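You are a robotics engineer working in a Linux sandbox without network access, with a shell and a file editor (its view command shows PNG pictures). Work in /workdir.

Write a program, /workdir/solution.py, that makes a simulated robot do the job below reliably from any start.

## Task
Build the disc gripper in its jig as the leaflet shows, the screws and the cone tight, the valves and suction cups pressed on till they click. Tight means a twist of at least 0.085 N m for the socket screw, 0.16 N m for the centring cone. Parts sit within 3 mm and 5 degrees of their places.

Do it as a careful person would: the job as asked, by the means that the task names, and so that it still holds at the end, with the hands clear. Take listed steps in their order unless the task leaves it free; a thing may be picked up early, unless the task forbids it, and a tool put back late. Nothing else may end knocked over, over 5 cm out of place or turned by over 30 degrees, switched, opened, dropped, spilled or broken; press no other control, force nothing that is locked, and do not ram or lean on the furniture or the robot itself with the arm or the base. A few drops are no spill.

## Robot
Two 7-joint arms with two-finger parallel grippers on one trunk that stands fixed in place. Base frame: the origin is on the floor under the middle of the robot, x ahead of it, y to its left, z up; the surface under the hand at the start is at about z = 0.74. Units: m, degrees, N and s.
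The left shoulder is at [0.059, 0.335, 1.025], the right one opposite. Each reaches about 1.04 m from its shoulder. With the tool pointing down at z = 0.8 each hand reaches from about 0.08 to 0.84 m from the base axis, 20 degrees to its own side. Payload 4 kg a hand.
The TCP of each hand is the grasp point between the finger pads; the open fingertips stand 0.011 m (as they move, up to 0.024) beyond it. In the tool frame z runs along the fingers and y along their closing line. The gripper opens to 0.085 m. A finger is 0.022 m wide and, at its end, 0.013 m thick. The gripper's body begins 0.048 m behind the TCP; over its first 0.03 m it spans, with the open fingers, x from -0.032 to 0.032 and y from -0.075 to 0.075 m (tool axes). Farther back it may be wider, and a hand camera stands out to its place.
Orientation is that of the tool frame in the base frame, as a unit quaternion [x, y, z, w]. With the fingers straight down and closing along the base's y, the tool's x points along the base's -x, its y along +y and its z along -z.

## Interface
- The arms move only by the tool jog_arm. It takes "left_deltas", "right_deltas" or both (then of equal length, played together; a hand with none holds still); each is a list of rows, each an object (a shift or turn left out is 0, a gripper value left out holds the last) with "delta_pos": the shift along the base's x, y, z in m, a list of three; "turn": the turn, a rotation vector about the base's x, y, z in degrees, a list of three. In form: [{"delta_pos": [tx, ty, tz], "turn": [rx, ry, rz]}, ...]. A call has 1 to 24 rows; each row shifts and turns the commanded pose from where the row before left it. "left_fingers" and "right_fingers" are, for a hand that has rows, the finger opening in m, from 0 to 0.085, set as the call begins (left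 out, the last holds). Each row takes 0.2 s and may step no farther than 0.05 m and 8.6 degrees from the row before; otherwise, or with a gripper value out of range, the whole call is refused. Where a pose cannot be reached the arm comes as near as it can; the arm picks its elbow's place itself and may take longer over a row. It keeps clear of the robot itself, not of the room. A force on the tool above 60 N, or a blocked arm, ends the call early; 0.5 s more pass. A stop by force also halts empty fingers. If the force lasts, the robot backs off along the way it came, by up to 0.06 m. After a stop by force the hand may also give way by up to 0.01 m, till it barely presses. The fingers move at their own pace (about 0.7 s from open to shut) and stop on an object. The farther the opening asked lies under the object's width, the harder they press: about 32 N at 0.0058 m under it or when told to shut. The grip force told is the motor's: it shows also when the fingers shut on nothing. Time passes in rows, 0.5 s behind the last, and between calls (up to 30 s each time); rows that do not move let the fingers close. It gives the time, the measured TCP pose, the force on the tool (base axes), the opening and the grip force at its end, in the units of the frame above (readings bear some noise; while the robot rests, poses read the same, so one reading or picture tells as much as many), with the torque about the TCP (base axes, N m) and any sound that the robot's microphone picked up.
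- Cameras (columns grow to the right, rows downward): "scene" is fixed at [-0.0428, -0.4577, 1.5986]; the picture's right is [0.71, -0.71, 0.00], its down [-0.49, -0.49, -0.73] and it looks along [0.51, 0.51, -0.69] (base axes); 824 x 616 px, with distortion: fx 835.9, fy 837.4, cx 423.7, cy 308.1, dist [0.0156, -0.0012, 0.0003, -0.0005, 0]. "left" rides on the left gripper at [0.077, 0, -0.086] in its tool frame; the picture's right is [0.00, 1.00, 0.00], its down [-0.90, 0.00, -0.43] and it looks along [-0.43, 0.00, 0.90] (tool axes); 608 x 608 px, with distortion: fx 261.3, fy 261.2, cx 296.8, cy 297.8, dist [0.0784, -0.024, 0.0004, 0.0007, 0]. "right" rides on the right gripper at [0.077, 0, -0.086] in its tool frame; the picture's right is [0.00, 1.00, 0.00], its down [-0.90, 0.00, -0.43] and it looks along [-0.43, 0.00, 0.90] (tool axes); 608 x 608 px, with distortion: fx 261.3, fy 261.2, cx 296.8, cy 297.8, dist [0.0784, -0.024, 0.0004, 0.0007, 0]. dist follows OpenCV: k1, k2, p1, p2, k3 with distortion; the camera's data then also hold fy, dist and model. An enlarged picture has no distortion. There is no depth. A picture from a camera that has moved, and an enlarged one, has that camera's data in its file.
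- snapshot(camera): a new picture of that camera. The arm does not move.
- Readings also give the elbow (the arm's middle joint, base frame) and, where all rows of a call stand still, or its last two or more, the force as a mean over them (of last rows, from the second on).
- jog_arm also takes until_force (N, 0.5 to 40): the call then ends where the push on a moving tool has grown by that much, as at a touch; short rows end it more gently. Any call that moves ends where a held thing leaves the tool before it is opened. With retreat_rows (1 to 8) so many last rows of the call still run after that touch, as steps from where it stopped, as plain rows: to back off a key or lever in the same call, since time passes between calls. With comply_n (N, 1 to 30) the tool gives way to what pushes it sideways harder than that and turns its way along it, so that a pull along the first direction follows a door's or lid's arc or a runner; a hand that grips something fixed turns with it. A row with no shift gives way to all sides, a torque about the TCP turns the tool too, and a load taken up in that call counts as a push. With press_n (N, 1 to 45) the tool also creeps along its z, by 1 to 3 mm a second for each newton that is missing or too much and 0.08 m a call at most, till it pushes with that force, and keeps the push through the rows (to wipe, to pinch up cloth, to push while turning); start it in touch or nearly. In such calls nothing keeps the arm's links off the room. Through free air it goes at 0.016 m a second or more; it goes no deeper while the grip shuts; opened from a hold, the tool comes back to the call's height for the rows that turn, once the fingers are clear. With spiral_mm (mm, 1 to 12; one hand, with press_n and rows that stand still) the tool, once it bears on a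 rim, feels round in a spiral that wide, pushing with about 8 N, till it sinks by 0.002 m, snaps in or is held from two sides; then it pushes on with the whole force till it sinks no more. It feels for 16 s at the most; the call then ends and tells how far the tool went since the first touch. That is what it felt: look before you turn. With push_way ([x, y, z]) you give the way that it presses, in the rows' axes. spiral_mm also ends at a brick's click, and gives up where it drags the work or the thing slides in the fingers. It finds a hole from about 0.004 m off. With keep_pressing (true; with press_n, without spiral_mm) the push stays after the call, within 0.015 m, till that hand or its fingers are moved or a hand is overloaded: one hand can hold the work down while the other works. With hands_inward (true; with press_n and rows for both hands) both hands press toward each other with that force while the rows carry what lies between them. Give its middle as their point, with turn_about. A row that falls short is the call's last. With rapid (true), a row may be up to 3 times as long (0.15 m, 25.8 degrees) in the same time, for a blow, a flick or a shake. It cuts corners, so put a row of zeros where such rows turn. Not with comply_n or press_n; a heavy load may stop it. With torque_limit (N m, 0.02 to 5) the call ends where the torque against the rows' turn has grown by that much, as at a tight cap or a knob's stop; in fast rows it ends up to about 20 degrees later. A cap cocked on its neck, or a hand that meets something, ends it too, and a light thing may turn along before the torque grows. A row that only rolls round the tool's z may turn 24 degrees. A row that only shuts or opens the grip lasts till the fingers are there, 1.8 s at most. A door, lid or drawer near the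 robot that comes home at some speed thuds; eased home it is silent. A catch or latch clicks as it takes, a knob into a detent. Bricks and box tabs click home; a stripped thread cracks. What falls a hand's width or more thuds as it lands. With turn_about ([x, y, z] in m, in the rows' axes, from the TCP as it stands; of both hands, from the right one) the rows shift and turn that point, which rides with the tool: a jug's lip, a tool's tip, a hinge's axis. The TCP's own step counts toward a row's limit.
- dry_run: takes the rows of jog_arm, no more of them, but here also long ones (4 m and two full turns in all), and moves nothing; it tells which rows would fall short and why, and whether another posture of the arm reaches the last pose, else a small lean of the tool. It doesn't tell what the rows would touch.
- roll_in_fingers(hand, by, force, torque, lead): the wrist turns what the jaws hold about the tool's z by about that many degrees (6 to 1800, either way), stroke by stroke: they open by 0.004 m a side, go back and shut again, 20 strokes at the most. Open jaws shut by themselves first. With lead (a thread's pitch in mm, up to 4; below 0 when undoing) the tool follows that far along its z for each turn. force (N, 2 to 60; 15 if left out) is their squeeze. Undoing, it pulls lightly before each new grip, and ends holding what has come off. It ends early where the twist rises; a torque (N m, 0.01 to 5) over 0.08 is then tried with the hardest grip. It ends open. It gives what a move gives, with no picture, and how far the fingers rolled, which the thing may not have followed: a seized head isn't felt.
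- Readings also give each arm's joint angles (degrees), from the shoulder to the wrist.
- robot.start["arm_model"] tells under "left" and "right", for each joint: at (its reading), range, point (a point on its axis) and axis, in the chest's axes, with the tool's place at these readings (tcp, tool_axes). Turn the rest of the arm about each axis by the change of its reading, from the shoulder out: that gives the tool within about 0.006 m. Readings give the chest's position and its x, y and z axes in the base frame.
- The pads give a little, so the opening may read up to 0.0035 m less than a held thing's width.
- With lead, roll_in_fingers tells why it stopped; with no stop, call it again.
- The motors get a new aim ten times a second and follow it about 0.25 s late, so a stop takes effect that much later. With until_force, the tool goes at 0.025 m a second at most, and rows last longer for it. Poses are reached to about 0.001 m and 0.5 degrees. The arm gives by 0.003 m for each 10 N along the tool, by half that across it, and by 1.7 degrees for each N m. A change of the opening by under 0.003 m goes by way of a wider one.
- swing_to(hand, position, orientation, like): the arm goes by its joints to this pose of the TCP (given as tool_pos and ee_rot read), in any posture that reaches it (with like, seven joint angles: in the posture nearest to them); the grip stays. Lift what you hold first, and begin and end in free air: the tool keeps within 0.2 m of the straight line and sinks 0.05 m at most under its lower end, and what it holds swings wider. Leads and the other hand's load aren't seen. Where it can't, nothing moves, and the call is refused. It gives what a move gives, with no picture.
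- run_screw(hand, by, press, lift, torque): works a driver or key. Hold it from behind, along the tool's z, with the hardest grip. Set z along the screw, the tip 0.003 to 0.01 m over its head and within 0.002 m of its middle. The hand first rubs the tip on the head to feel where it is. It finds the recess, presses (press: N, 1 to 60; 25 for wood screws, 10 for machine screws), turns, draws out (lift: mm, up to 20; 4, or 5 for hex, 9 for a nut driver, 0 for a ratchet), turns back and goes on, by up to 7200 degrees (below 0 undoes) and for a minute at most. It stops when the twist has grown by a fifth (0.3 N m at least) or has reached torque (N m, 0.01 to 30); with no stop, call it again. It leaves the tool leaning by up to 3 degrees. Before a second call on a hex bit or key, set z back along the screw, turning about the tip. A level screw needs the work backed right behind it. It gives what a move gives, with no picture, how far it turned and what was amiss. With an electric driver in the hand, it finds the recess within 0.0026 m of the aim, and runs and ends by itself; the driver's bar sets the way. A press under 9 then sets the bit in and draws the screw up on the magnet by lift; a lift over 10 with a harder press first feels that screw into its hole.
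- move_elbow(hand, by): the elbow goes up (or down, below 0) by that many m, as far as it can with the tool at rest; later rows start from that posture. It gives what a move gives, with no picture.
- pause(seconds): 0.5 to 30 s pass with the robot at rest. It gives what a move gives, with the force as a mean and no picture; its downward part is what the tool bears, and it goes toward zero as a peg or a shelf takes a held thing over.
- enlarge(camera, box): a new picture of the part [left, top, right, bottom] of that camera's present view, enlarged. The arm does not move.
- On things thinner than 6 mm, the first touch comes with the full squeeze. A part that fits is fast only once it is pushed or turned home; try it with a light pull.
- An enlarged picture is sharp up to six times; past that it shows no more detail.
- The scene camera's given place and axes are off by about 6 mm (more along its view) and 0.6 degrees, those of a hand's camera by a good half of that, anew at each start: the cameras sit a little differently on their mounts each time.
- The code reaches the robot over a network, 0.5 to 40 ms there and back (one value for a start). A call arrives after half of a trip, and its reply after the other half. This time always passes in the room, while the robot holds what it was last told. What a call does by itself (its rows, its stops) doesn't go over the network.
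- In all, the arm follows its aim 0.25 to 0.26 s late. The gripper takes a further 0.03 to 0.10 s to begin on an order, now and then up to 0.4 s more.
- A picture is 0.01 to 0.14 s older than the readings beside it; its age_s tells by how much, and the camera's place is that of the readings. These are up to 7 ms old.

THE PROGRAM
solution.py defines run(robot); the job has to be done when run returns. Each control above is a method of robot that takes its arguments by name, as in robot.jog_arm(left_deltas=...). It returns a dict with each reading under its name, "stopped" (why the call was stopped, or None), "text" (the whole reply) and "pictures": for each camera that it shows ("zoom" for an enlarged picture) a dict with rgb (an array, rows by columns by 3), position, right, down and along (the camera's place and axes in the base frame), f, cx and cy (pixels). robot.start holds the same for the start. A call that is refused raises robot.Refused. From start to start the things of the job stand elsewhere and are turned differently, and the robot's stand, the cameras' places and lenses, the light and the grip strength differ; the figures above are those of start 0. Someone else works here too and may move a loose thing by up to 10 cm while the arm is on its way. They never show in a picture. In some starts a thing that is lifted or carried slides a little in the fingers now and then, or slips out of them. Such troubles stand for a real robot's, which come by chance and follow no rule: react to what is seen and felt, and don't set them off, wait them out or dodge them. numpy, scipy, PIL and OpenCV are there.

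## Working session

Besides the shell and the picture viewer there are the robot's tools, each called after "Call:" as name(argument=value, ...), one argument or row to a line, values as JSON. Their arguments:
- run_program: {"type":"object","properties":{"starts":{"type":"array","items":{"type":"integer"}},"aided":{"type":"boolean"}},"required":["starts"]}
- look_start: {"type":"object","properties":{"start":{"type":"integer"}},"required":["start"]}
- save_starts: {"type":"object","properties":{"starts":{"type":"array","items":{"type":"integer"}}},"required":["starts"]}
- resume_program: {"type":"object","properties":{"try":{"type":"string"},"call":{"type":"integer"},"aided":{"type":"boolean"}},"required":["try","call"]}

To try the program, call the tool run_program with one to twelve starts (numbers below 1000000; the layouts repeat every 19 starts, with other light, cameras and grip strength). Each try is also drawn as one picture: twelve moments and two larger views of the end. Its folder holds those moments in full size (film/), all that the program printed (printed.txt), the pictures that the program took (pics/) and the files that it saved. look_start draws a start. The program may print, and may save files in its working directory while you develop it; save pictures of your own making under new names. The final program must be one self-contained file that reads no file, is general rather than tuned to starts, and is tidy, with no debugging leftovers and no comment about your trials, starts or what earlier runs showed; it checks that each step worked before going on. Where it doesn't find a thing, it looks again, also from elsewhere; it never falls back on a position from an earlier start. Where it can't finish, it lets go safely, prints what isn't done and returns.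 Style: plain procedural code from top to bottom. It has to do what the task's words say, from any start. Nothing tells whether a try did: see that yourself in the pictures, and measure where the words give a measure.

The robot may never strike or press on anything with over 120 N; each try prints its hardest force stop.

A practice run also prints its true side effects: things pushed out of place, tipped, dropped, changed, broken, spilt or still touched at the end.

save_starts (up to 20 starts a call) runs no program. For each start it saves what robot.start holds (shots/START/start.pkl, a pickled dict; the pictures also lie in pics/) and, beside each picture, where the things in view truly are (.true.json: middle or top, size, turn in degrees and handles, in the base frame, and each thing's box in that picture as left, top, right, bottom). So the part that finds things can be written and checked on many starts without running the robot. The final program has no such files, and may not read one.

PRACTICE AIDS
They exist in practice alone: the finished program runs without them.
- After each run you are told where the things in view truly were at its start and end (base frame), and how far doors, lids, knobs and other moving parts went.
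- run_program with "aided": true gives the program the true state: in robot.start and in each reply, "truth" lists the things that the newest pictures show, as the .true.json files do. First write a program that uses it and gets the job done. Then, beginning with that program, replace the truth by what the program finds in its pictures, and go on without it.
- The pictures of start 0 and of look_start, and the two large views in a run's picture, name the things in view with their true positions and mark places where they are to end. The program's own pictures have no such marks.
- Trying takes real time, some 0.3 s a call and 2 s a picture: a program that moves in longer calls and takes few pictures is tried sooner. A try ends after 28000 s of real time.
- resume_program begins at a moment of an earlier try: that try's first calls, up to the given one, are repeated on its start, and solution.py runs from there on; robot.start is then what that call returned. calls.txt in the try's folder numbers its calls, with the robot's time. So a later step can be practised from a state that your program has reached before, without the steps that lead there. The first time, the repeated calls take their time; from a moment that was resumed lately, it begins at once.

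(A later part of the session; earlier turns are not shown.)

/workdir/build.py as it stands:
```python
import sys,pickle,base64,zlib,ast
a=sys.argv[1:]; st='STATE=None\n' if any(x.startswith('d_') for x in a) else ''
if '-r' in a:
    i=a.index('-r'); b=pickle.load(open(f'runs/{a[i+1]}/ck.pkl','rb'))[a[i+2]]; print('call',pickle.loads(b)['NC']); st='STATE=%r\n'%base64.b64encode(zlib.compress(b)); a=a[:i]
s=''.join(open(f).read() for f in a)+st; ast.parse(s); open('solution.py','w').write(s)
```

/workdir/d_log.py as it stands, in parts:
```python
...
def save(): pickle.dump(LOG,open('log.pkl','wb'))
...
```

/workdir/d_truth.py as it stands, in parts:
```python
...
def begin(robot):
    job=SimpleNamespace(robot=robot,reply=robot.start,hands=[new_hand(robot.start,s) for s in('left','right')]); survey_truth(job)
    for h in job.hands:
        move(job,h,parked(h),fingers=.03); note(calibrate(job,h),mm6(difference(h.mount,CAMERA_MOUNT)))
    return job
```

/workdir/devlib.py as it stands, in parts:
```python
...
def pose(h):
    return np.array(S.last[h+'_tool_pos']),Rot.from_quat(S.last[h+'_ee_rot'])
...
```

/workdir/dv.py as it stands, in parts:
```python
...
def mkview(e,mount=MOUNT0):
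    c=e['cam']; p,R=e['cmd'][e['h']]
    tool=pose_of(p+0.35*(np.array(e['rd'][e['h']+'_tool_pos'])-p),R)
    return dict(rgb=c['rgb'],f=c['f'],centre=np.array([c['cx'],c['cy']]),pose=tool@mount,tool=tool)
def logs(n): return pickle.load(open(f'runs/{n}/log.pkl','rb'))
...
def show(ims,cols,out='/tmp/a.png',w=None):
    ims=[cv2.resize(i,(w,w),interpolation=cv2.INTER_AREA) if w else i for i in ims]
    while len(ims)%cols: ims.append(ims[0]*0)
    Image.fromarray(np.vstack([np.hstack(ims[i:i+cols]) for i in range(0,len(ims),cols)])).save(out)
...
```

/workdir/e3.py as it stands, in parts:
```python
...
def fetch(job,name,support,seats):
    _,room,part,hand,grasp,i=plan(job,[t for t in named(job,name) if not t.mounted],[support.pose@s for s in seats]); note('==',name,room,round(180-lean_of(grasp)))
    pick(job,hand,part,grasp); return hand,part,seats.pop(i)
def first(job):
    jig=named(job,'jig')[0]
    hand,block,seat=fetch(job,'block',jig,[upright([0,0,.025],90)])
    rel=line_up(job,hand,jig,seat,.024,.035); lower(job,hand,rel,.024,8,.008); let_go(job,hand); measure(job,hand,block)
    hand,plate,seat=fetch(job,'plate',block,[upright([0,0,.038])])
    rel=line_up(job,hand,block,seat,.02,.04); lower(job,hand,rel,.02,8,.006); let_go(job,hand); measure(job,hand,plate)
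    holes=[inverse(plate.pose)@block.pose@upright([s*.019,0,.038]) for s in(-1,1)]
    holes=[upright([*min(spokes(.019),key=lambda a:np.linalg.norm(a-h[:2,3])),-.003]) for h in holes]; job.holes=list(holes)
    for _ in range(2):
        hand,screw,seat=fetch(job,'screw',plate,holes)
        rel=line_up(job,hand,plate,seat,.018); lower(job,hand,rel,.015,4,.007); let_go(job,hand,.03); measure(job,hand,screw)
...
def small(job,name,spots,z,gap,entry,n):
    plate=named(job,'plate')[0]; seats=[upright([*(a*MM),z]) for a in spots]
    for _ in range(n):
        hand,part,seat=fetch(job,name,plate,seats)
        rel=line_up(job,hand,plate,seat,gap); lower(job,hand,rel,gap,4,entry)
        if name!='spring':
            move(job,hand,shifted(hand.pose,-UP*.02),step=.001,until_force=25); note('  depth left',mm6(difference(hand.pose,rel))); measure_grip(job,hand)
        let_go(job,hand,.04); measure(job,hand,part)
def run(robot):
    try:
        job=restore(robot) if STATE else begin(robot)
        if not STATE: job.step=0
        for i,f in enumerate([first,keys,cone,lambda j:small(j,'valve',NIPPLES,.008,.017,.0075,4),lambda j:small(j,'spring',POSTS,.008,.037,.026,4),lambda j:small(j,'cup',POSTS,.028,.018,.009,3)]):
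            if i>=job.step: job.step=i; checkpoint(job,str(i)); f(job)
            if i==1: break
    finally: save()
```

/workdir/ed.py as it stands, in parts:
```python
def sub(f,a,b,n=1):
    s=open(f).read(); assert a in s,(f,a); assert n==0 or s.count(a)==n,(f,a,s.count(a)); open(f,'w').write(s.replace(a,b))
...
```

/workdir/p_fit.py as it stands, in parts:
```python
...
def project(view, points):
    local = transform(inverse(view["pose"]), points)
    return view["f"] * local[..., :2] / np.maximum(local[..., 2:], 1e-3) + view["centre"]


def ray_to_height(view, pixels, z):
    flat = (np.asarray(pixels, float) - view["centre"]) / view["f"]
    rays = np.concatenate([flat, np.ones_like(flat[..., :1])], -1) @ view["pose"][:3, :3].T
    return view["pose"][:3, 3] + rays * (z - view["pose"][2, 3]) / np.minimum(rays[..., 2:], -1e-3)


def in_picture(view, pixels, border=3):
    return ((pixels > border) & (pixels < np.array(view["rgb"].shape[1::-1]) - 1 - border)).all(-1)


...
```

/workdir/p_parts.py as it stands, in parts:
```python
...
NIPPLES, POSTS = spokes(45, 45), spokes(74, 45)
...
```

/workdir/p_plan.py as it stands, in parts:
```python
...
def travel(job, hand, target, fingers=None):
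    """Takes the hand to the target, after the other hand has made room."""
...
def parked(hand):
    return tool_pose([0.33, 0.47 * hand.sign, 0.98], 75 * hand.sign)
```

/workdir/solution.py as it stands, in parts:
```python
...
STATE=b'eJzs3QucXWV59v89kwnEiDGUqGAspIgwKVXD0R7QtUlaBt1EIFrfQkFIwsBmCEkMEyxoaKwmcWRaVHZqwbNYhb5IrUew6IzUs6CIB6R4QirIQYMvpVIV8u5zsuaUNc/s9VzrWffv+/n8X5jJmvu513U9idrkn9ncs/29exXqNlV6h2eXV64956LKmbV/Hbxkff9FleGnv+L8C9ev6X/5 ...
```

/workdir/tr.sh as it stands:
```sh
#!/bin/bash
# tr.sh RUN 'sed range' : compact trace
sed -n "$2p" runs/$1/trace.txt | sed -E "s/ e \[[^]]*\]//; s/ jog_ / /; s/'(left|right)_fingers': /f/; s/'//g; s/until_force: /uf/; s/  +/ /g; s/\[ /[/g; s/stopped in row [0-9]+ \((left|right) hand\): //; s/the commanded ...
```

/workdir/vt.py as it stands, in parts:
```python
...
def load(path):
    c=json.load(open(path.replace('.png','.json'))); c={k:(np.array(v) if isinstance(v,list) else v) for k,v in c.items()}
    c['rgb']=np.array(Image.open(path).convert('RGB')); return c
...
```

View /workdir/start0/pics/000_scene.png

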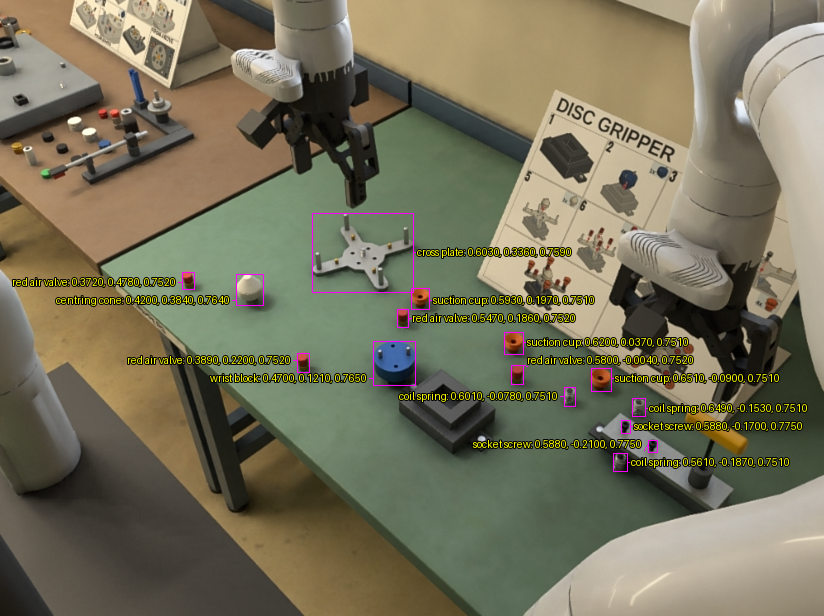

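```bash
cd /workdir && ls runs shots | head -80; ls runs/015_start10 runs/016*; cat shots/0/pics/*scene.true.json | head -c 2500; cat e0.py | head -60
```

```text
runs:
002_start8
003_start8
004_start10
005_start10
006_start10
007_start10
008_start0
008_start10
008_start16
008_start2
008_start23
008_start26
008_start5
008_start9
009_start17
009_start2
010_start14
010_start15
010_start21
010_start36
011_start0
011_start10
011_start14
011_start15
011_start17
011_start2
012_start10
013_start10
014_start10
015_start10
016_start10

shots:
0
1
10
11
12
13
14
15
16
17
18
2
3
4
5
6
7
8
9
runs/015_start10:
calls.txt
ck.pkl
film
film.png
log.pkl
pics
printed.txt
solution.py
trace.txt

runs/016_start10:
calls.txt
ck.pkl
film
film.png
log.pkl
pics
printed.txt
solution.py
trace.txt
{"time_s": 0.0, "things": [{"name": "wrist block", "centre": [0.47, 0.121, 0.765], "size": [0.056, 0.056, 0.05], "yaw": -127.0, "tilt": 0, "foot_top_z": [0.74, 0.79], "box": [373, 341, 415, 385]}, {"name": "cross plate", "centre": [0.603, 0.336, 0.759], "size": [0.127, 0.127, 0.039], "yaw": -65.0, "tilt": 0, "foot_top_z": [0.74, 0.779], "box": [312, 213, 413, 292]}, {"name": "coil spring", "centre": [0.561, -0.187, 0.751], "size": [0.014, 0.014, 0.022], "yaw": -10.0, "tilt": 0, "foot_top_z": [0.74, 0.762], "box": [613, 453, 627, 471]}, {"name": "coil spring", "centre": [0.35, -0.256, 0.751], "size": [0.014, 0.014, 0.022], "yaw": -157.0, "tilt": 0, "foot_top_z": [0.74, 0.762]}, {"name": "coil spring", "centre": [0.601, -0.078, 0.751], "size": [0.014, 0.014, 0.022], "yaw": 79.0, "tilt": 0, "foot_top_z": [0.74, 0.762], "box": [564, 387, 575, 406]}, {"name": "coil spring", "centre": [0.649, -0.153, 0.751], "size": [0.014, 0.014, 0.022], "yaw": -12.0, "tilt": 0, "foot_top_z": [0.74, 0.762], "box": [632, 398, 645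, 416]}, {"name": "socket screw", "centre": [0.588, -0.17, 0.775], "size": [0.01, 0.01, 0.022], "yaw": -90.0, "tilt": 0, "foot_top_z": [0.764, 0.786], "box": [621, 420, 630, 433]}, {"name": "socket screw", "centre": [0.588, -0.21, 0.775], "size": [0.01, 0.01, 0.022], "yaw": -90.0, "tilt": 0, "foot_top_z": [0.764, 0.786], "box": [648, 440, 657, 452]}, {"name": "centring cone", "centre": [0.42, 0.384, 0.764], "size": [0.037, 0.037, 0.048], "yaw": 123.0, "tilt": 0, "foot_top_z": [0.74, 0.788], "box": [236, 274, 263, 305]}, {"name": "red air valve", "centre": [0.547, 0.186, 0.752], "size": [0.015, 0.015, 0.024], "yaw": 161.0, "tilt": 0, "foot_top_z": [0.74, 0.764], "box": [397, 309, 408, 327]}, {"name": "red air valve", "centre": [0.389, 0.22, 0.752], "size": [0.015, 0.015, 0.024], "yaw": 163.0, "tilt": 0, "foot_top_z": [0.74, 0.764], "box": [297, 353, 309, 372]}, {"name": "red air valve", "centre": [0.372, 0.478, 0.752], "size": [0.015, 0.015, 0.024], "yaw": -36.0, "tilt": 0, "foot_top_z": [0.74, 0.764], "box": [182, 272, 194, 289]}, {"name": "red air valve", "centre": [0.58, -0.004, 0.752], "size": [0.015, 0.015, 0.024], "yaw": -48.0, "tilt": 0, "foot_top_z": [0.74, 0.764], "box": [511, 365, 523, 384]}, {"name": "suction cup", "centre": [0.593, 0.197, 0.751], "size": [0.025, 0.025, 0.022], "yaw": -33.0, "tilt": 0, "foot_top_z": [0.74, 0.762], "box": [411, 288, 429, 309]}, {"name": "suction cup", "centre": [0.651, -0.09, 0.751], "size": [0.025, 0.025, 0.022def look(h,P,yaw,dist=0.16,tilt=0,half=55,off=0.0,tag=''):
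    R=down(yaw,tilt); M=R.as_matrix()
    d=np.array([-.43+off,0,.903]); d/=np.linalg.norm(d)
    p=np.array(P)-M@(np.array([0.077,0,-0.086])+d*dist)
    move(h,p,R,hold=2)
    zoom(h,P,half,tag)
def tile(h,box,tag):
    r=S.robot.enlarge(camera=h,box=box)
    S.log.append(dict(tag=tag,h=h,cam=r['pictures']['zoom'],cmd={a:(b[0].copy(),b[1].as_matrix()) for a,b in S.cmd.items()},rd={k:v for k,v in S.last.items() if k not in('pictures',)}))
```

```bash
cd /workdir && ./tr.sh 015_start10 '/CHECKPOINT 5/,$' ; cat runs/015_start10/printed.txt | tail -5; python3 - <<'E'
import pickle
exec(open('p_head.py').read())
d=pickle.loads(pickle.load(open('runs/015_start10/ck.pkl','rb'))['5'])
for t in d['things']: print(t.kind.name,t.pose[:3,3].round(4),t.mounted)
E
```

```text
CHECKPOINT 5 294
== cup 0.023769206632146028 0
#295 827.5 l {f0.038} [399.3 -150.3 883.1] y61 F [0.8, -0.9, -0.4] o 0.0383 0.1 
#296 829.6 l {f0.038} [396.5 -173.3 812.8] y27 F [-0.4, -0.8, 0.2] o 0.0383 0.1 
 measure cup 90 [0.02 -0.1 1.45 -0. -0.01 0. ] [397.02 -174.1 741.45] 0.03
    pick(job,hand,part,grasp); return hand,part,seats.pop(i)
    ~~~~^^^^^^^^^^^^^^^^^^^^^
  File "solution.py", line 804, in pick
    raise Trouble(f"the {kind.name} is not where it was")
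<run_path>.Trouble: the cup is not where it was
block [0.4683 0.0205 0.7641] True
plate [0.468  0.0194 0.8037] True
spring [ 0.523  -0.0323  0.8091] True
spring [0.5203 0.0724 0.8081] True
spring [0.4105 0.0774 0.8358] True
spring [ 0.4155 -0.0323  0.8109] True
screw [0.4685 0.0021 0.7987] True
screw [0.468  0.037  0.8019] True
cone [0.4664 0.0179 0.8152] True
valve [0.4998 0.0516 0.8079] True
valve [ 0.4996 -0.0122  0.8117] True
valve [ 0.4386 -0.012   0.81  ] True
valve [0.4361 0.0545 0.8087] True
cup [ 0.341 -0.169  0.74 ] False
cup [0.39  0.089 0.74 ] False
cup [ 0.397 -0.174  0.74 ] False
jig [0.4686 0.0203 0.7411] True
rack [ 0.5884 -0.2739  0.7398] False
key [ 0.5877 -0.281   0.7511] True
```

```bash
cd /workdir && python3 - <<'E'
exec(open('ed.py').read())
sub('e3.py',"        if not STATE: job.step=0\n","        if not STATE: job.step=0\n        job.things=[t for t in job.things if not(t.kind.name=='cup' and abs(t.pose[0,3]-.397)<.002)]\n        for t in job.things:\n            if t.kind.name=='spring': t.pose[2,3]=.811\n")
sub('e3.py',".028,.018,.009,3)",".028,.018,.009,2)")
E
python3 build.py p_head.py p_draw.py p_parts.py p_fit.py p_arm.py d_log.py p_plan.py p_job.py d_truth.py e3.py -r 015_start10 5
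```

```text
call 294
```

Call:
resume_program(
  try="015_start10",
  call=294,
  aided=true,
)

```text
start 10: the program ran to its end; ended at 826 s after 0 calls; force stops 0; side effects: none; picture: runs/017_start10/film.png
truly, at the start (base frame, m): wrist block middle [0.476, 0.162, 0.765], turned -93.0 degrees; cross plate middle [0.592, -0.03, 0.759], turned 10.0 degrees; coil spring middle [0.379, 0.167, 0.751], turned 126.0 degrees; coil spring middle [0.569, 0.106, 0.751], turned 91.0 degrees; coil spring middle [0.45, -0.183, 0.751], turned 14.0 degrees; coil spring middle [0.357, -0.048, 0.751], turned -161.0 degrees; socket screw middle [0.588, -0.17, 0.775], turned -90.0 degrees; socket screw middle [0.588, -0.21, 0.775], turned -90.0 degrees; centring cone middle [0.497, -0.145, 0.764], turned 86.0 degrees; red air valve middle [0.442, 0.311, 0.752], turned -28.0 degrees; red air valve middle [0.398, 0.005, 0.752], turned -98.0 degrees; red air valve middle [0.511, 0.254, 0.752], turned 5.0 degrees; red air valve middle [0.315, 0.116, 0.752], turned 109.0 degrees; suction cup middle [0.341, -0.169, 0.751], turned -125.0 degrees; suction cup middle [0.39, 0.089, 0.751], turned -171.0 degrees; suction cup middle [0.397, -0.174, 0.751], turned -63.0 degrees
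truly, at the end (base frame, m): wrist block middle [0.468, 0.02, 0.79], turned -91.0 degrees; cross plate middle [0.468, 0.02, 0.822], turned -2.0 degrees; coil spring middle [0.426, 0.063, 0.821], turned -172.0 degrees; coil spring middle [0.357, -0.048, 0.751], turned -161.0 degrees; socket screw middle [0.468, 0.001, 0.811], turned -77.0 degrees; centring cone middle [0.468, 0.02, 0.835], turned -137.0 degrees; red air valve middle [0.501, 0.051, 0.823], turned -38.0 degrees; red air valve middle [0.435, -0.011, 0.823], turned -12.0 degrees; red air valve middle [0.438, 0.053, 0.824], turned 107.0 degrees; suction cup middle [0.341, -0.169, 0.751], turned -125.0 degrees; suction cup middle [0.39, 0.089, 0.751], turned -171.0 degrees; suction cup middle [0.397, -0.174, 0.751], turned -63.0 degrees; suction cup middle [0.336, -0.001, 0.751], turned -5.0 degrees; t-handle hex key middle [0.588, -0.275, 0.822], turned 58.0 degrees; leaflet middle [0.799, -0.027, 0.873], turned -95.0 degrees
```

View /workdir/runs/017_start10/film.png

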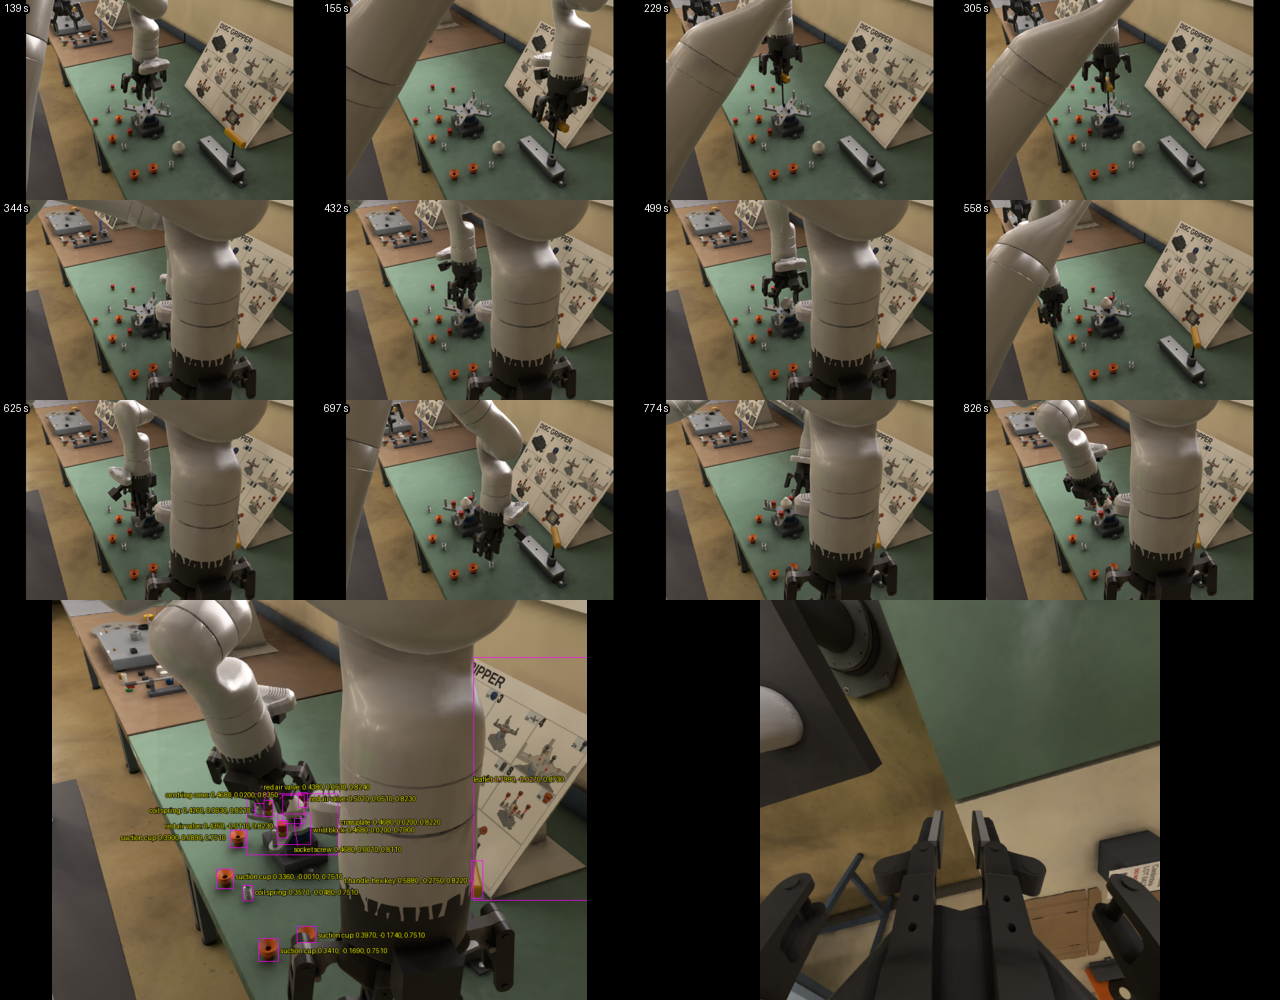

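```bash
cd /workdir && ./tr.sh 015_start10 '/CHECKPOINT 4/,/CHECKPOINT 5/' | grep -E "==|measure|depth|heard" | cut -c1-140
```

```text
== spring 0.026148775487606756 0
 measure spring 70 [-0.55 0.7 -3.7 -0.01 0.04 0. ] [449.45 -182.3 736.3 ] 0.71
 measure plate 73 [-0.89 -0.61 -0.32 -0. -0.02 2.09] [467.4 19.74 801.96] 0.53
 depth left [0.31 1.12 25.71 0.08 -0.04 -0.27]
 measure spring 74 [-6.08 2.08 -1.86 -0.02 -0.01 0. ] [411.28 77. 833.89] 0.35
== spring 0.02056237858574137 0
 measure spring 75 [0.17 0.52 -0.54 0.01 -0.03 0. ] [379.17 167.52 739.46] 0.74
 measure plate 78 [0.13 -1.33 0.77 0.02 0.05 1.29] [468.41 19.03 803.06] 0.9
 depth left [-0.04 1.19 -2.11 -0.01 0.08 -0.14]
 measure spring 79 [1.92 -0.11 0.78 0.01 -0.02 0. ] [522.65 -32.12 809.89] 0.61
== spring 0.03400124905381467 24
 measure spring 80 [-0.24 1.22 -1.76 -0.01 -0.04 0. ] [568.76 107.22 738.24] 0.55
 measure plate 83 [-0.7 0.96 -0.11 0.08 -0.01 0.38] [467.71 19.99 802.95] 0.74
 depth left [0. 0. -3. 0. -0. 0.]
 measure spring 84 [1.3 0.31 -5.25 -0.01 -0.01 0. ] [520.88 73.06 802.85] 0.71
== spring 0.03284854318122159 24
 measure spring 85 [0.32 0.27 -1.74 0.03 0.02 -0. ] [357.32 -47.73 738.26] 0.7
 measure plate 88 [0.32 -0.61 0.71 -0.01 0.13 -0.19] [468.03 19.38 803.66] 0.84
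 depth left [-0.36 -0.19 -0.68 -0.1 0.12 0.12]
 measure spring 89 [0.07 1.25 1.05 -0.01 -0.04 -0. ] [415.62 -32.18 812. ] 0.66
```

```bash
cd /workdir && python3 - <<'E'
s=open('e3.py').read()
s=s[:s.index('def run(robot)')]
s=s.replace("    for _ in range(2):\n        hand,screw,seat=fetch(job,'screw'","    for _ in range(0):\n        hand,screw,seat=fetch(job,'screw'")
s+='''def run(robot):
    try:
        job=begin(robot); first(job)
        small(job,'spring',POSTS[[0,2]],.008,.037,.026,2)
        small(job,'cup',POSTS[[0,2]],.028,.018,.009,2)
        for h in job.hands: travel(job,h,parked(h))
    finally: save()
'''
open('e4.py','w').write(s)
E
python3 build.py p_head.py p_draw.py p_parts.py p_fit.py p_arm.py d_log.py p_plan.py p_job.py d_truth.py e4.py
```

```text
(no output)
```

Call:
run_program(
  starts=[10],
  aided=true,
)

```text
start 10: the program ran to its end; ended at 248 s after 115 calls; force stops 0; side effects: none; picture: runs/018_start10/film.png
truly, at the start (base frame, m): wrist block middle [0.476, 0.162, 0.765], turned -93.0 degrees; cross plate middle [0.592, -0.03, 0.759], turned 10.0 degrees; coil spring middle [0.379, 0.167, 0.751], turned 126.0 degrees; coil spring middle [0.569, 0.106, 0.751], turned 91.0 degrees; coil spring middle [0.45, -0.183, 0.751], turned 14.0 degrees; coil spring middle [0.357, -0.048, 0.751], turned -161.0 degrees; socket screw middle [0.588, -0.17, 0.775], turned -90.0 degrees; socket screw middle [0.588, -0.21, 0.775], turned -90.0 degrees; centring cone middle [0.497, -0.145, 0.764], turned 86.0 degrees; red air valve middle [0.442, 0.311, 0.752], turned -28.0 degrees; red air valve middle [0.398, 0.005, 0.752], turned -98.0 degrees; red air valve middle [0.511, 0.254, 0.752], turned 5.0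 degrees; red air valve middle [0.315, 0.116, 0.752], turned 109.0 degrees; suction cup middle [0.341, -0.169, 0.751], turned -125.0 degrees; suction cup middle [0.39, 0.089, 0.751], turned -171.0 degrees; suction cup middle [0.397, -0.174, 0.751], turned -63.0 degrees
truly, at the end (base frame, m): wrist block middle [0.468, 0.02, 0.79], turned -90.0 degrees; cross plate middle [0.467, 0.019, 0.822], turned 0.0 degrees; coil spring middle [0.519, 0.072, 0.821], turned 121.0 degrees; coil spring middle [0.569, 0.106, 0.751], turned 91.0 degrees; coil spring middle [0.416, -0.033, 0.821], turned -137.0 degrees; coil spring middle [0.357, -0.048, 0.751], turned -161.0 degrees; socket screw middle [0.588, -0.17, 0.775], turned -90.0 degrees; centring cone middle [0.497, -0.145, 0.764], turned 86.0 degrees; red air valve middle [0.442, 0.311, 0.752], turned -28.0 degrees; red air valve middle [0.398, 0.005, 0.752], turned -98.0 degrees; red air valve middle [0.511, 0.254, 0.752], turned 5.0 degrees; red air valve middle [0.315, 0.116, 0.752], turned 109.0 degrees; suction cup middle [0.52, 0.072, 0.845], turned -110.0 degrees; suction cup middle [0.39, 0.089, 0.751], turned -171.0 degrees; suction cup middle [0.415, -0.033, 0.845], turned -12.0 degrees; suction cup middle [0.336, -0.001, 0.751], turned -5.0 degrees
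```

```bash
cd /workdir && W=170 ./tr.sh 018_start10 '/== spring/,$' | grep -v "^ free" | awk '/== cup/{c=1} c||/depth|measure/' | head -70
```

```text
 measure spring 10 [0.35 -0.34 -1.52 0.01 0.04 0. ] [450.35 -183.34 738.48] 0.61
 measure plate 13 [0.21 0.42 -0.71 -0.05 -0. -0.08] [467.64 20.96 802.26] 0.88
 depth left [0. 0. 0.37 0. -0. -0. ]
 measure spring 14 [1.22 -0.09 -1.67 0. 0.01 0. ] [416.28 -31.17 809.11] 0.67
 measure spring 15 [1.35 -0.51 0.07 0.01 -0. 0. ] [380.35 166.49 740.07] 0.56
 measure plate 18 [1.33 -0.7 -0.66 0.02 -0.05 0.25] [468.97 20.26 801.6 ] 0.73
 depth left [0. 0. -3. 0. 0. 0.]
 measure spring 19 [-2.53 -0.64 0.87 0.01 -0. 0. ] [518.8 71.93 807.39] 0.58
== cup 0.029738687149971254 0
#75 170.3 r [328.4 -471.3 978.9] y-75 F [0.7, -0.5, 0.5] o 0.0216 0.1 
#76 175.3 l {f0.038} [397.6 -175. 813.5] y12 F [-0.4, 0.3, -0.4] o 0.0377 0.1 
 measure cup 20 [0.1 0.77 0.57 0.02 -0.09 0. ] [397.1 -173.23 740.57] 0.96
#78 176.2 l [397.4 -173.2 813.5] y12 F [0.3, 0.0, 0.0] o 0.0377 0.0 
#79 178.5 l {uf6} [396.8 -172.8 768.4] y12 F [0.1, -0.3, 1.0] o 0.0377 0.0 
#80 181.2 l {uf3} [396.8 -172.8 762.9] y12 F [-0.8, 0.0, 1.5] o 0.0385 0.0 [TOUCH]
 ground 0.2
#81 181.9 l [396.8 -172.8 769.2] y12 F [-0.1, 0.3, 1.1] o 0.038 0.1 
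#82 183.6 l {f0.0} [396.8 -172.8 769.2] y12 F [0.1, -0.9, -0.5] o 0.0239 38.4 
 grip cup 21 [-1.33 -0.37 0. 1.41 -0.06 0. ] [-1.33 -0.37 29. ] 0.95
#84 185.5 l [396.8 -172.8 799.2] y12 F [0.3, 0.2, 0.5] o 0.0239 38.9 
#85 189.6 l [415.3 -32. 876.2] y15 F [-0.2, 0.8, -0.1] o 0.0239 38.8 
 grip cup 22 [0. -0.01 -0.17 -0. -0.18 -0. ] [-1.33 -0.38 28.83] 0.94
 measure plate 23 [-0.75 -0.51 2.56 0.04 -0.15 -0.49] [468.22 19.75 804.16] 0.51
#88 193.4 l [415.5 -32.6 876.5] y15 F [0.3, -0.3, 0.0] o 0.0239 38.4 
#89 196.3 l {uf4} [415.5 -32.6 860.4] y15 F [-0.1, -0.7, 3.0] o 0.0239 38.8 [TOUCH]
 depth left [0. 0. 1.88 -0. -0. -0. ]
#90 201.4 l {uf25} [410.9 -39.4 850.3] y15 F [-8.4, -5.0, 17.3] o 0.0239 38.5 
 depth left [-4.61 -6.79 -8.27 -0.82 0.03 -0.26]
 grip cup 24 [0. 0.21 0.09 -0.83 0.16 0. ] [-1.33 -0.16 28.92] 0.9
#92 204.2 l {f0.033} [411. -39.1 851. ] y15 F [0.0, -0.1, -0.2] o 0.0328 0.0 
#93 205.8 l [415.7 -33.4 879.6] y15 F [-0.5, 0.0, 1.1] o 0.0328 0.1 
 measure cup 25 [-1.5 5.59 2.36 -0.02 0. 0. ] [410.44 -33.4 823.68] 0.22
== cup 0.05 0
#95 210.4 l {f0.038} [341. -168.4 812.9] y25 F [0.1, -0.1, 0.2] o 0.0377 0.1 
 measure cup 26 [0.78 -0.51 0.21 0.03 -0.1 -0. ] [341.78 -169.51 740.21] 0.95
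#97 211.3 l [341.9 -169.5 812.9] y25 F [0.6, -1.0, -0.1] o 0.0377 0.1 
#98 213.6 l {uf6} [341.9 -169.5 769. ] y25 F [-0.6, -0.1, -0.4] o 0.0377 0.1 
#99 216.4 l {uf3} [341.9 -169.5 763.1] y25 F [0.5, -0.3, -0.6] o 0.0377 0.0 [TOUCH]
 ground 0.4
#100 217.2 l [342. -170. 768.8] y25 F [0.2, -0.6, 0.3] o 0.0377 0.0 
#101 219.1 l {f0.0} [342. -170. 768.8] y25 F [0.2, -0.6, -0.6] o 0.0247 38.6 
 grip cup 27 [-0.38 0.07 0. -0.21 -0.04 0. ] [-0.38 0.07 29. ] 0.9
#103 221.0 l [342. -170. 798.8] y25 F [1.7, -0.1, 0.3] o 0.0247 38.6 
#104 226.7 l [520.5 72.1 877.4] y30 F [0.0, 0.4, -0.9] o 0.0247 38.8 
 grip cup 28 [0. -0.02 -0.01 0.04 -0.01 -0. ] [-0.38 0.05 28.99] 0.9
 measure plate 29 [-1.86 -1.01 1.64 0.07 -0.09 2.1 ] [467.12 19.25 803.24] 0.86
#107 230.6 l [517.1 73.3 878.3] y32 F [-0.1, -0.1, -0.5] o 0.0247 38.3 
#108 233.5 l {uf4} [517.1 73.3 861.1] y32 F [0.9, 0.6, 1.5] o 0.0247 38.7 [TOUCH]
 depth left [0. 0. 0.81 0. 0. -0. ]
#109 238.6 l {uf25} [523.7 77.8 850.4] y32 F [7.1, 7.0, 16.6] o 0.0247 38.6 
 depth left [6.55 4.48 -9.93 -0.11 -0.9 0.1 ]
 grip cup 30 [-0. -0. 0.01 0.03 0.06 -0. ] [-0.38 0.05 28.99] 0.9
#111 241.4 l {f0.033} [523.6 76.6 852. ] y32 F [-0.7, -0.4, 1.1] o 0.0333 0.0 
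#112 242.9 l [517. 74.2 880.5] y32 F [0.4, -0.6, 0.9] o 0.0333 0.1 
 measure cup 31 [-1.45 -3.72 5.64 0.09 0.12 0. ] [523.04 74.14 827.01] 0.64
#114 246.7 l [329.7 471.1 980.2] y75 F [1.0, 0.6, 1.1] o 0.0333 0.2 
#115 247.7 r [330. -470. 980.] y-75 F [0.3, 0.3, 0.1] o 0.0216 0.2 
```

```bash
cd /workdir && grep -n "survey" -B3 -A8 e0.py | head -50; python3 - <<'E'
exec(open('dv.py').read())
L=logs('008_start5'); S=[e for e in L if e.get('tag')=='survey']
for e in S:
    v=mkview(e); print(e['h'],v['pose'][:3,3],round(v['f']),v['centre'],ray_to_height(v,np.array([[0,0],[607,607.]]),.74)[:,:2].ravel())
show([e['cam']['rgb'] for e in S],4,w=350)
E
```

```text
left [0.47 0.48 1.2 ] 810 [303.5 889.2] [0.32 0.31 0.48 0.65]
left [0.47 0.48 1.2 ] 805 [303.5 446.7] [0.48 0.33 0.75 0.77]
left [0.47 0.28 1.2 ] 810 [303.5 889.2] [0.28 0.15 0.52 0.44]
left [0.47 0.28 1.2 ] 805 [303.5 446.7] [0.44 0.13 0.81 0.49]
left [0.47 0.09 1.2 ] 810 [303.5 889.2] [ 0.28 -0.04  0.52  0.25]
left [0.47 0.09 1.2 ] 805 [303.5 446.7] [ 0.44 -0.06  0.81  0.3 ]
right [ 0.47 -0.48  1.2 ] 810 [303.5 889.2] [ 0.26 -0.55  0.56 -0.33]
right [ 0.47 -0.48  1.2 ] 805 [303.5 446.7] [ 0.4  -0.62  0.86 -0.36]
right [ 0.47 -0.28  1.2 ] 810 [303.5 889.2] [ 0.28 -0.4   0.52 -0.12]
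right [ 0.47 -0.28  1.2 ] 805 [303.5 446.7] [ 0.44 -0.43  0.81 -0.07]
right [ 0.47 -0.09  1.2 ] 810 [303.5 889.2] [ 0.28 -0.22  0.52  0.07]
right [ 0.47 -0.09  1.2 ] 805 [303.5 446.7] [ 0.44 -0.24  0.81  0.12]
```

View /tmp/a.png

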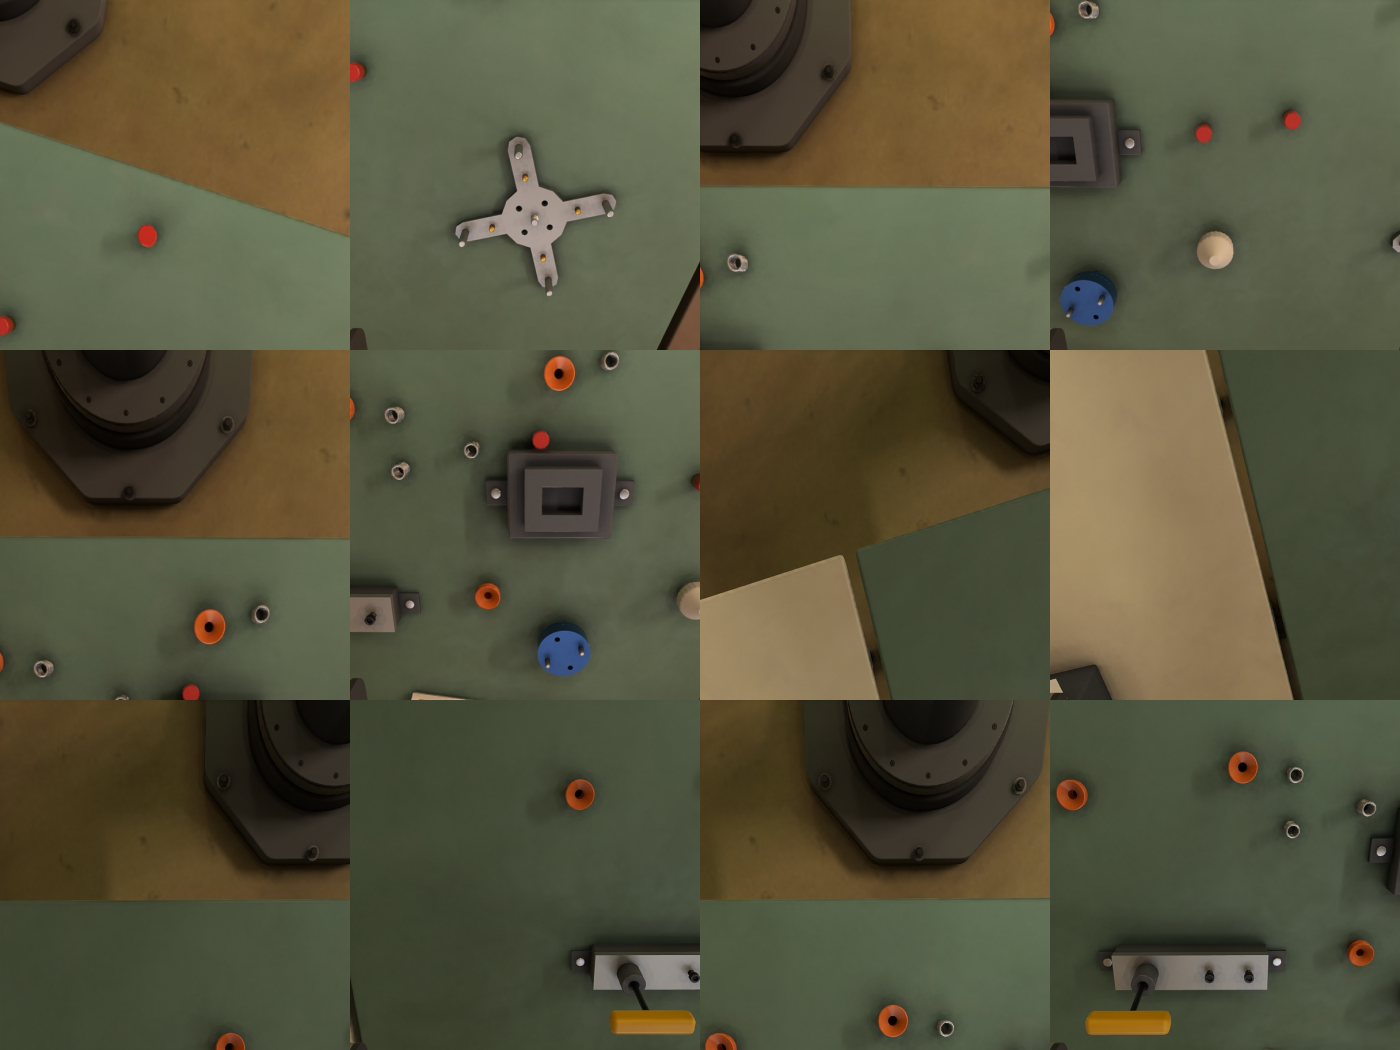

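```bash
cd /workdir && python3 - <<'E'
import json,glob
seen=set()
for s in range(19):
    for f in glob.glob(f'shots/{s}/pics/*.true.json'):
        for t in json.load(open(f))['things']:
            if t['name'] in('leaflet','t-handle hex key') and (s,t['name']) not in seen: seen.add((s,t['name'])); print(s,t['name'][:4],t['centre'],t['size'],t['yaw'],t['foot_top_z']) if s<6 or t['name']=='leaflet' else 0
            seen.add(t['name'])
print([a for a in seen if isinstance(a,str)])
exec(open('dv.py').read())
L=logs('008_start5'); print([(t['name'],t['centre']) for t in L[0]['all']][:3], len(L[0]['all']), sorted(set(e.get('tag','')[:6] for e in L)))
E
cat ba.py
```

```text
['suction cup', 'red air valve', 'cross plate', 'wrist block', 'socket screw', 'coil spring', 'centring cone']
[('wrist block', [0.73, 0.129, 0.765]), ('cross plate', [0.638, 0.529, 0.759]), ('coil spring', [0.455, 0.158, 0.751])] 16 ['jig', 'part c', 'part r', 'part s', 'rack', 'survey']
exec(open('dv.py').read())
def measure(view,pose,points,ways,width=2.5):
    if "slopes" not in view: view["slopes"] = slopes_of(view["rgb"], 1.2)
    pixels, normals = pixels_and_normals(view, pose, points, ways)
    offsets = np.arange(-int(2 * width), int(2 * width) + 1) * 0.75
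    line = (pixels[:, None] + normals[:, None] * offsets[:, None]).astype(np.float32)
    across, down = (cv2.remap(s, line[..., 0], line[..., 1], cv2.INTER_LINEAR) for s in view["slopes"])
    nu, nv = normals[:, 0, None, None], normals[:, 1, None, None]
    strength = np.linalg.norm(across * nu + down * nv, axis=2); askew = np.linalg.norm(down * nu - across * nv, axis=2)
    inner = strength[:, 1:-1]
    peaks = (inner >= strength[:, :-2]) & (inner > strength[:, 2:]) & (inner > 1.5 * askew[:, 1:-1])
    worth = peaks * inner / (inner + 0.03)
    pick = np.argmax(worth * np.exp(-0.5 * (offsets[1:-1] / width) ** 2), 1)
    rows = np.arange(len(points))
    before, at, after = strength[rows, pick], strength[rows, pick + 1], strength[rows, pick + 2]
    found = offsets[pick + 1] + 0.375 * np.clip((after - before) / (2 * at - before - after + 1e-9), -1, 1)
    return pixels,normals,found,worth[rows,pick]
def fitdims(make,dims,views,poses,spread,fixed=(),widths=(8,6,4,3,2.5,2.5),others=None,spacing=1.0,priors=None):
    """free pose per view (with prior spread), shared dims"""
    names=[k for k in dims if k not in fixed]; dims=dict(dims); pri=priors or [p.copy() for p in poses]; poses=list(poses); spread=np.array(spread,float); d0=dict(dims)
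    for width in widths:
        D=make(**dims); Ds=[make(**{**dims,k:dims[k]+1e-4}) for k in names]
        n=len(names); H=np.eye(n)/2**2; g=np.array([(d0[k]-dims[k])/4 for k in names]); keep=[]
        for i,(v,p) in enumerate(zip(views,poses)):
            eye=transform(inverse(p),v['pose'][:3,3])/MM
            P,W=edges_of(D,eye,spacing*1.003); m=in_picture(v,project(v,transform(p,P*MM)))&~hidden_by(D,P,eye)
            for o,op in (others[i] if others else ()):
                b=inverse(op); m&=~hidden_by(o,transform(b@p,P*MM)/MM,transform(b,v['pose'][:3,3])/MM)
            px,nr,fo,wo=measure(v,p,P[m]*MM,W[m],width)
            Jd=np.stack([((project(v,transform(p,edges_of(Dk,eye,spacing*1.003)[0][m]*MM))-px)*nr).sum(1)/1e-4 for Dk in Ds],1)
            Jp=np.stack([((project(v,transform(nudged(p,s),P[m]*MM))-px)*nr).sum(1)/s.sum() for s in np.diag([1e-5]*3+[.01]*3)],1)*spread
            w=wo/(1+(fo/(0.5*width))**2)**2
            A=np.linalg.inv(Jp.T@(Jp*w[:,None])+np.eye(6)); B=Jd.T@(Jp*w[:,None]); b=Jp.T@(w*fo)-difference(p,pri[i])/spread
            H+=Jd.T@(Jd*w[:,None])-B@A@B.T; g+=Jd.T@(w*fo)-B@A@b; keep.append((A,B,b,np.mean((wo>.2)&(abs(fo)<1.3))))
        dd=np.linalg.solve(H,g)
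        for k,x in zip(names,dd): dims[k]+=x
        poses=[nudged(p,(A@(b-B.T@dd))*spread) for p,(A,B,b,_) in zip(poses,keep)]
    print({k:round(float(x),2) for k,x in dims.items()},'share',np.mean([k[3] for k in keep]))
    return dims,poses
```

```bash
cd /workdir && cat > t1.py <<'E'
exec(open('dv.py').read()); exec(open('p_parts.py').read())
def tint(rgb):
    r,g,b=np.moveaxis(np.log(rgb.astype(np.float32)+6),-1,0); return np.stack([g-(r+b)/2,r-b,(r+g+b)/3],-1)
from collections import defaultdict
ST=defaultdict(list)
for n in '0 2 5 9 10 16 23 26'.split():
    L=logs('008_start'+n); T=L[0]['all']; ms=[]
    s1=max([t['centre'] for t in T if t['name']=='socket screw'],key=lambda p:p[1]); 
    T=T+[dict(name='jig',centre=[s1[0]-.12+.02,s1[1]+.19,.78],size=[.008]),dict(name='rack',centre=[s1[0],s1[1]-.07,.773],size=[.02]),dict(name='key',centre=[s1[0]-.003,s1[1]-.105,.882],size=[.01])]
    for e in L:
        if e.get('tag')!='survey': continue
        v=mkview(e); t=tint(cv2.GaussianBlur(v['rgb'],(0,0),2)); m=(t[...,0]>.08)&(t[...,1]<.3)
        if m.mean()<.3: continue
        ref=np.median(t[m],0); ms.append(np.r_[ref,np.percentile(t[m][:,0]-ref[0],[2,98]),np.percentile(t[m][:,1]-ref[1],[2,98])])
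        for th in T:
            u=project(v,np.array(th['centre']))
            if not in_picture(v,u,30) or th['name']=='socket screw': continue
            r=min(th['size'][0]/2,.02)*.8*v['f']/.45; yy,xx=np.mgrid[:608,:608]; c=np.median(t[np.hypot(xx-u[0],yy-u[1])<r],0)
            ST[th['name']].append(np.r_[c,c-ref])
    ms=np.array(ms); print(n,ms.min(0),ms.max(0))
for k,a in ST.items(): a=np.array(a); print(k,len(a),np.percentile(a,3,0),np.percentile(a,97,0))
E
python3 t1.py
```

```text
0 [ 0.19 -0.01  4.3  -0.12  0.02 -0.05  0.03] [ 0.21  0.03  4.63 -0.02  0.03 -0.01  0.26]
2 [ 0.17  0.1   4.4  -0.05  0.02 -0.04  0.01] [ 0.18  0.29  4.84 -0.01  0.02 -0.02  0.06]
5 [ 0.16  0.15  4.21 -0.1   0.02 -0.07  0.03] [ 0.19  0.2   4.67 -0.02  0.03 -0.02  0.13]
9 [ 0.15 -0.04  4.67 -0.05  0.02 -0.03  0.03] [ 0.17  0.02  4.96 -0.02  0.03 -0.01  0.13]
10 [ 0.17 -0.02  4.07 -0.07  0.02 -0.05  0.02] [ 0.19  0.12  4.71 -0.02  0.03 -0.02  0.16]
16 [ 0.14 -0.08  4.27 -0.06  0.02 -0.03  0.04] [ 0.18  0.01  4.85 -0.02  0.02 -0.01  0.15]
23 [ 0.16 -0.15  4.3  -0.08  0.02 -0.04  0.03] [ 0.18  0.05  4.95 -0.02  0.03 -0.01  0.27]
26 [ 0.17  0.05  4.48 -0.05  0.01 -0.04  0.02] [ 0.2   0.13  4.81 -0.02  0.02 -0.02  0.07]
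centring cone 14 [ 0.01  0.08  4.54 -0.16  0.11  0.21] [ 0.04  0.38  5.29 -0.11  0.24  0.67]
red air valve 46 [-0.55  0.02  3.94 -0.73  0.06 -0.75] [ 0.12  1.52  4.87 -0.03  1.52  0.04]
cross plate 13 [-0.01 -0.08  4.67 -0.18 -0.04  0.02] [ 0.02  0.19  5.48 -0.15  0.07  0.63]
suction cup 41 [-0.02  1.19  3.9  -0.2   1.22 -0.59] [ 0.13  1.98  4.68 -0.05  1.8  -0.05]
wrist block 17 [-0.05 -1.    3.8  -0.2  -0.97 -0.76] [ 0.03 -0.75  4.58 -0.15 -0.85  0.03]
jig 17 [-0.03 -0.12  4.05 -0.19 -0.04 -0.29] [ 0.03  0.23  4.84 -0.16  0.01  0.06]
coil spring 52 [ 0.01  0.01  3.94 -0.16  0.01 -0.51] [ 0.1   0.3   4.79 -0.07  0.11  0.14]
rack 12 [-0.01 -0.03  4.69 -0.19 -0.12  0.25] [ 0.03  0.3   5.36 -0.15  0.11  0.87]
key 7 [0.22 1.   4.37 0.04 0.93 0.06] [0.54 1.79 4.96 0.35 1.66 0.45]
```

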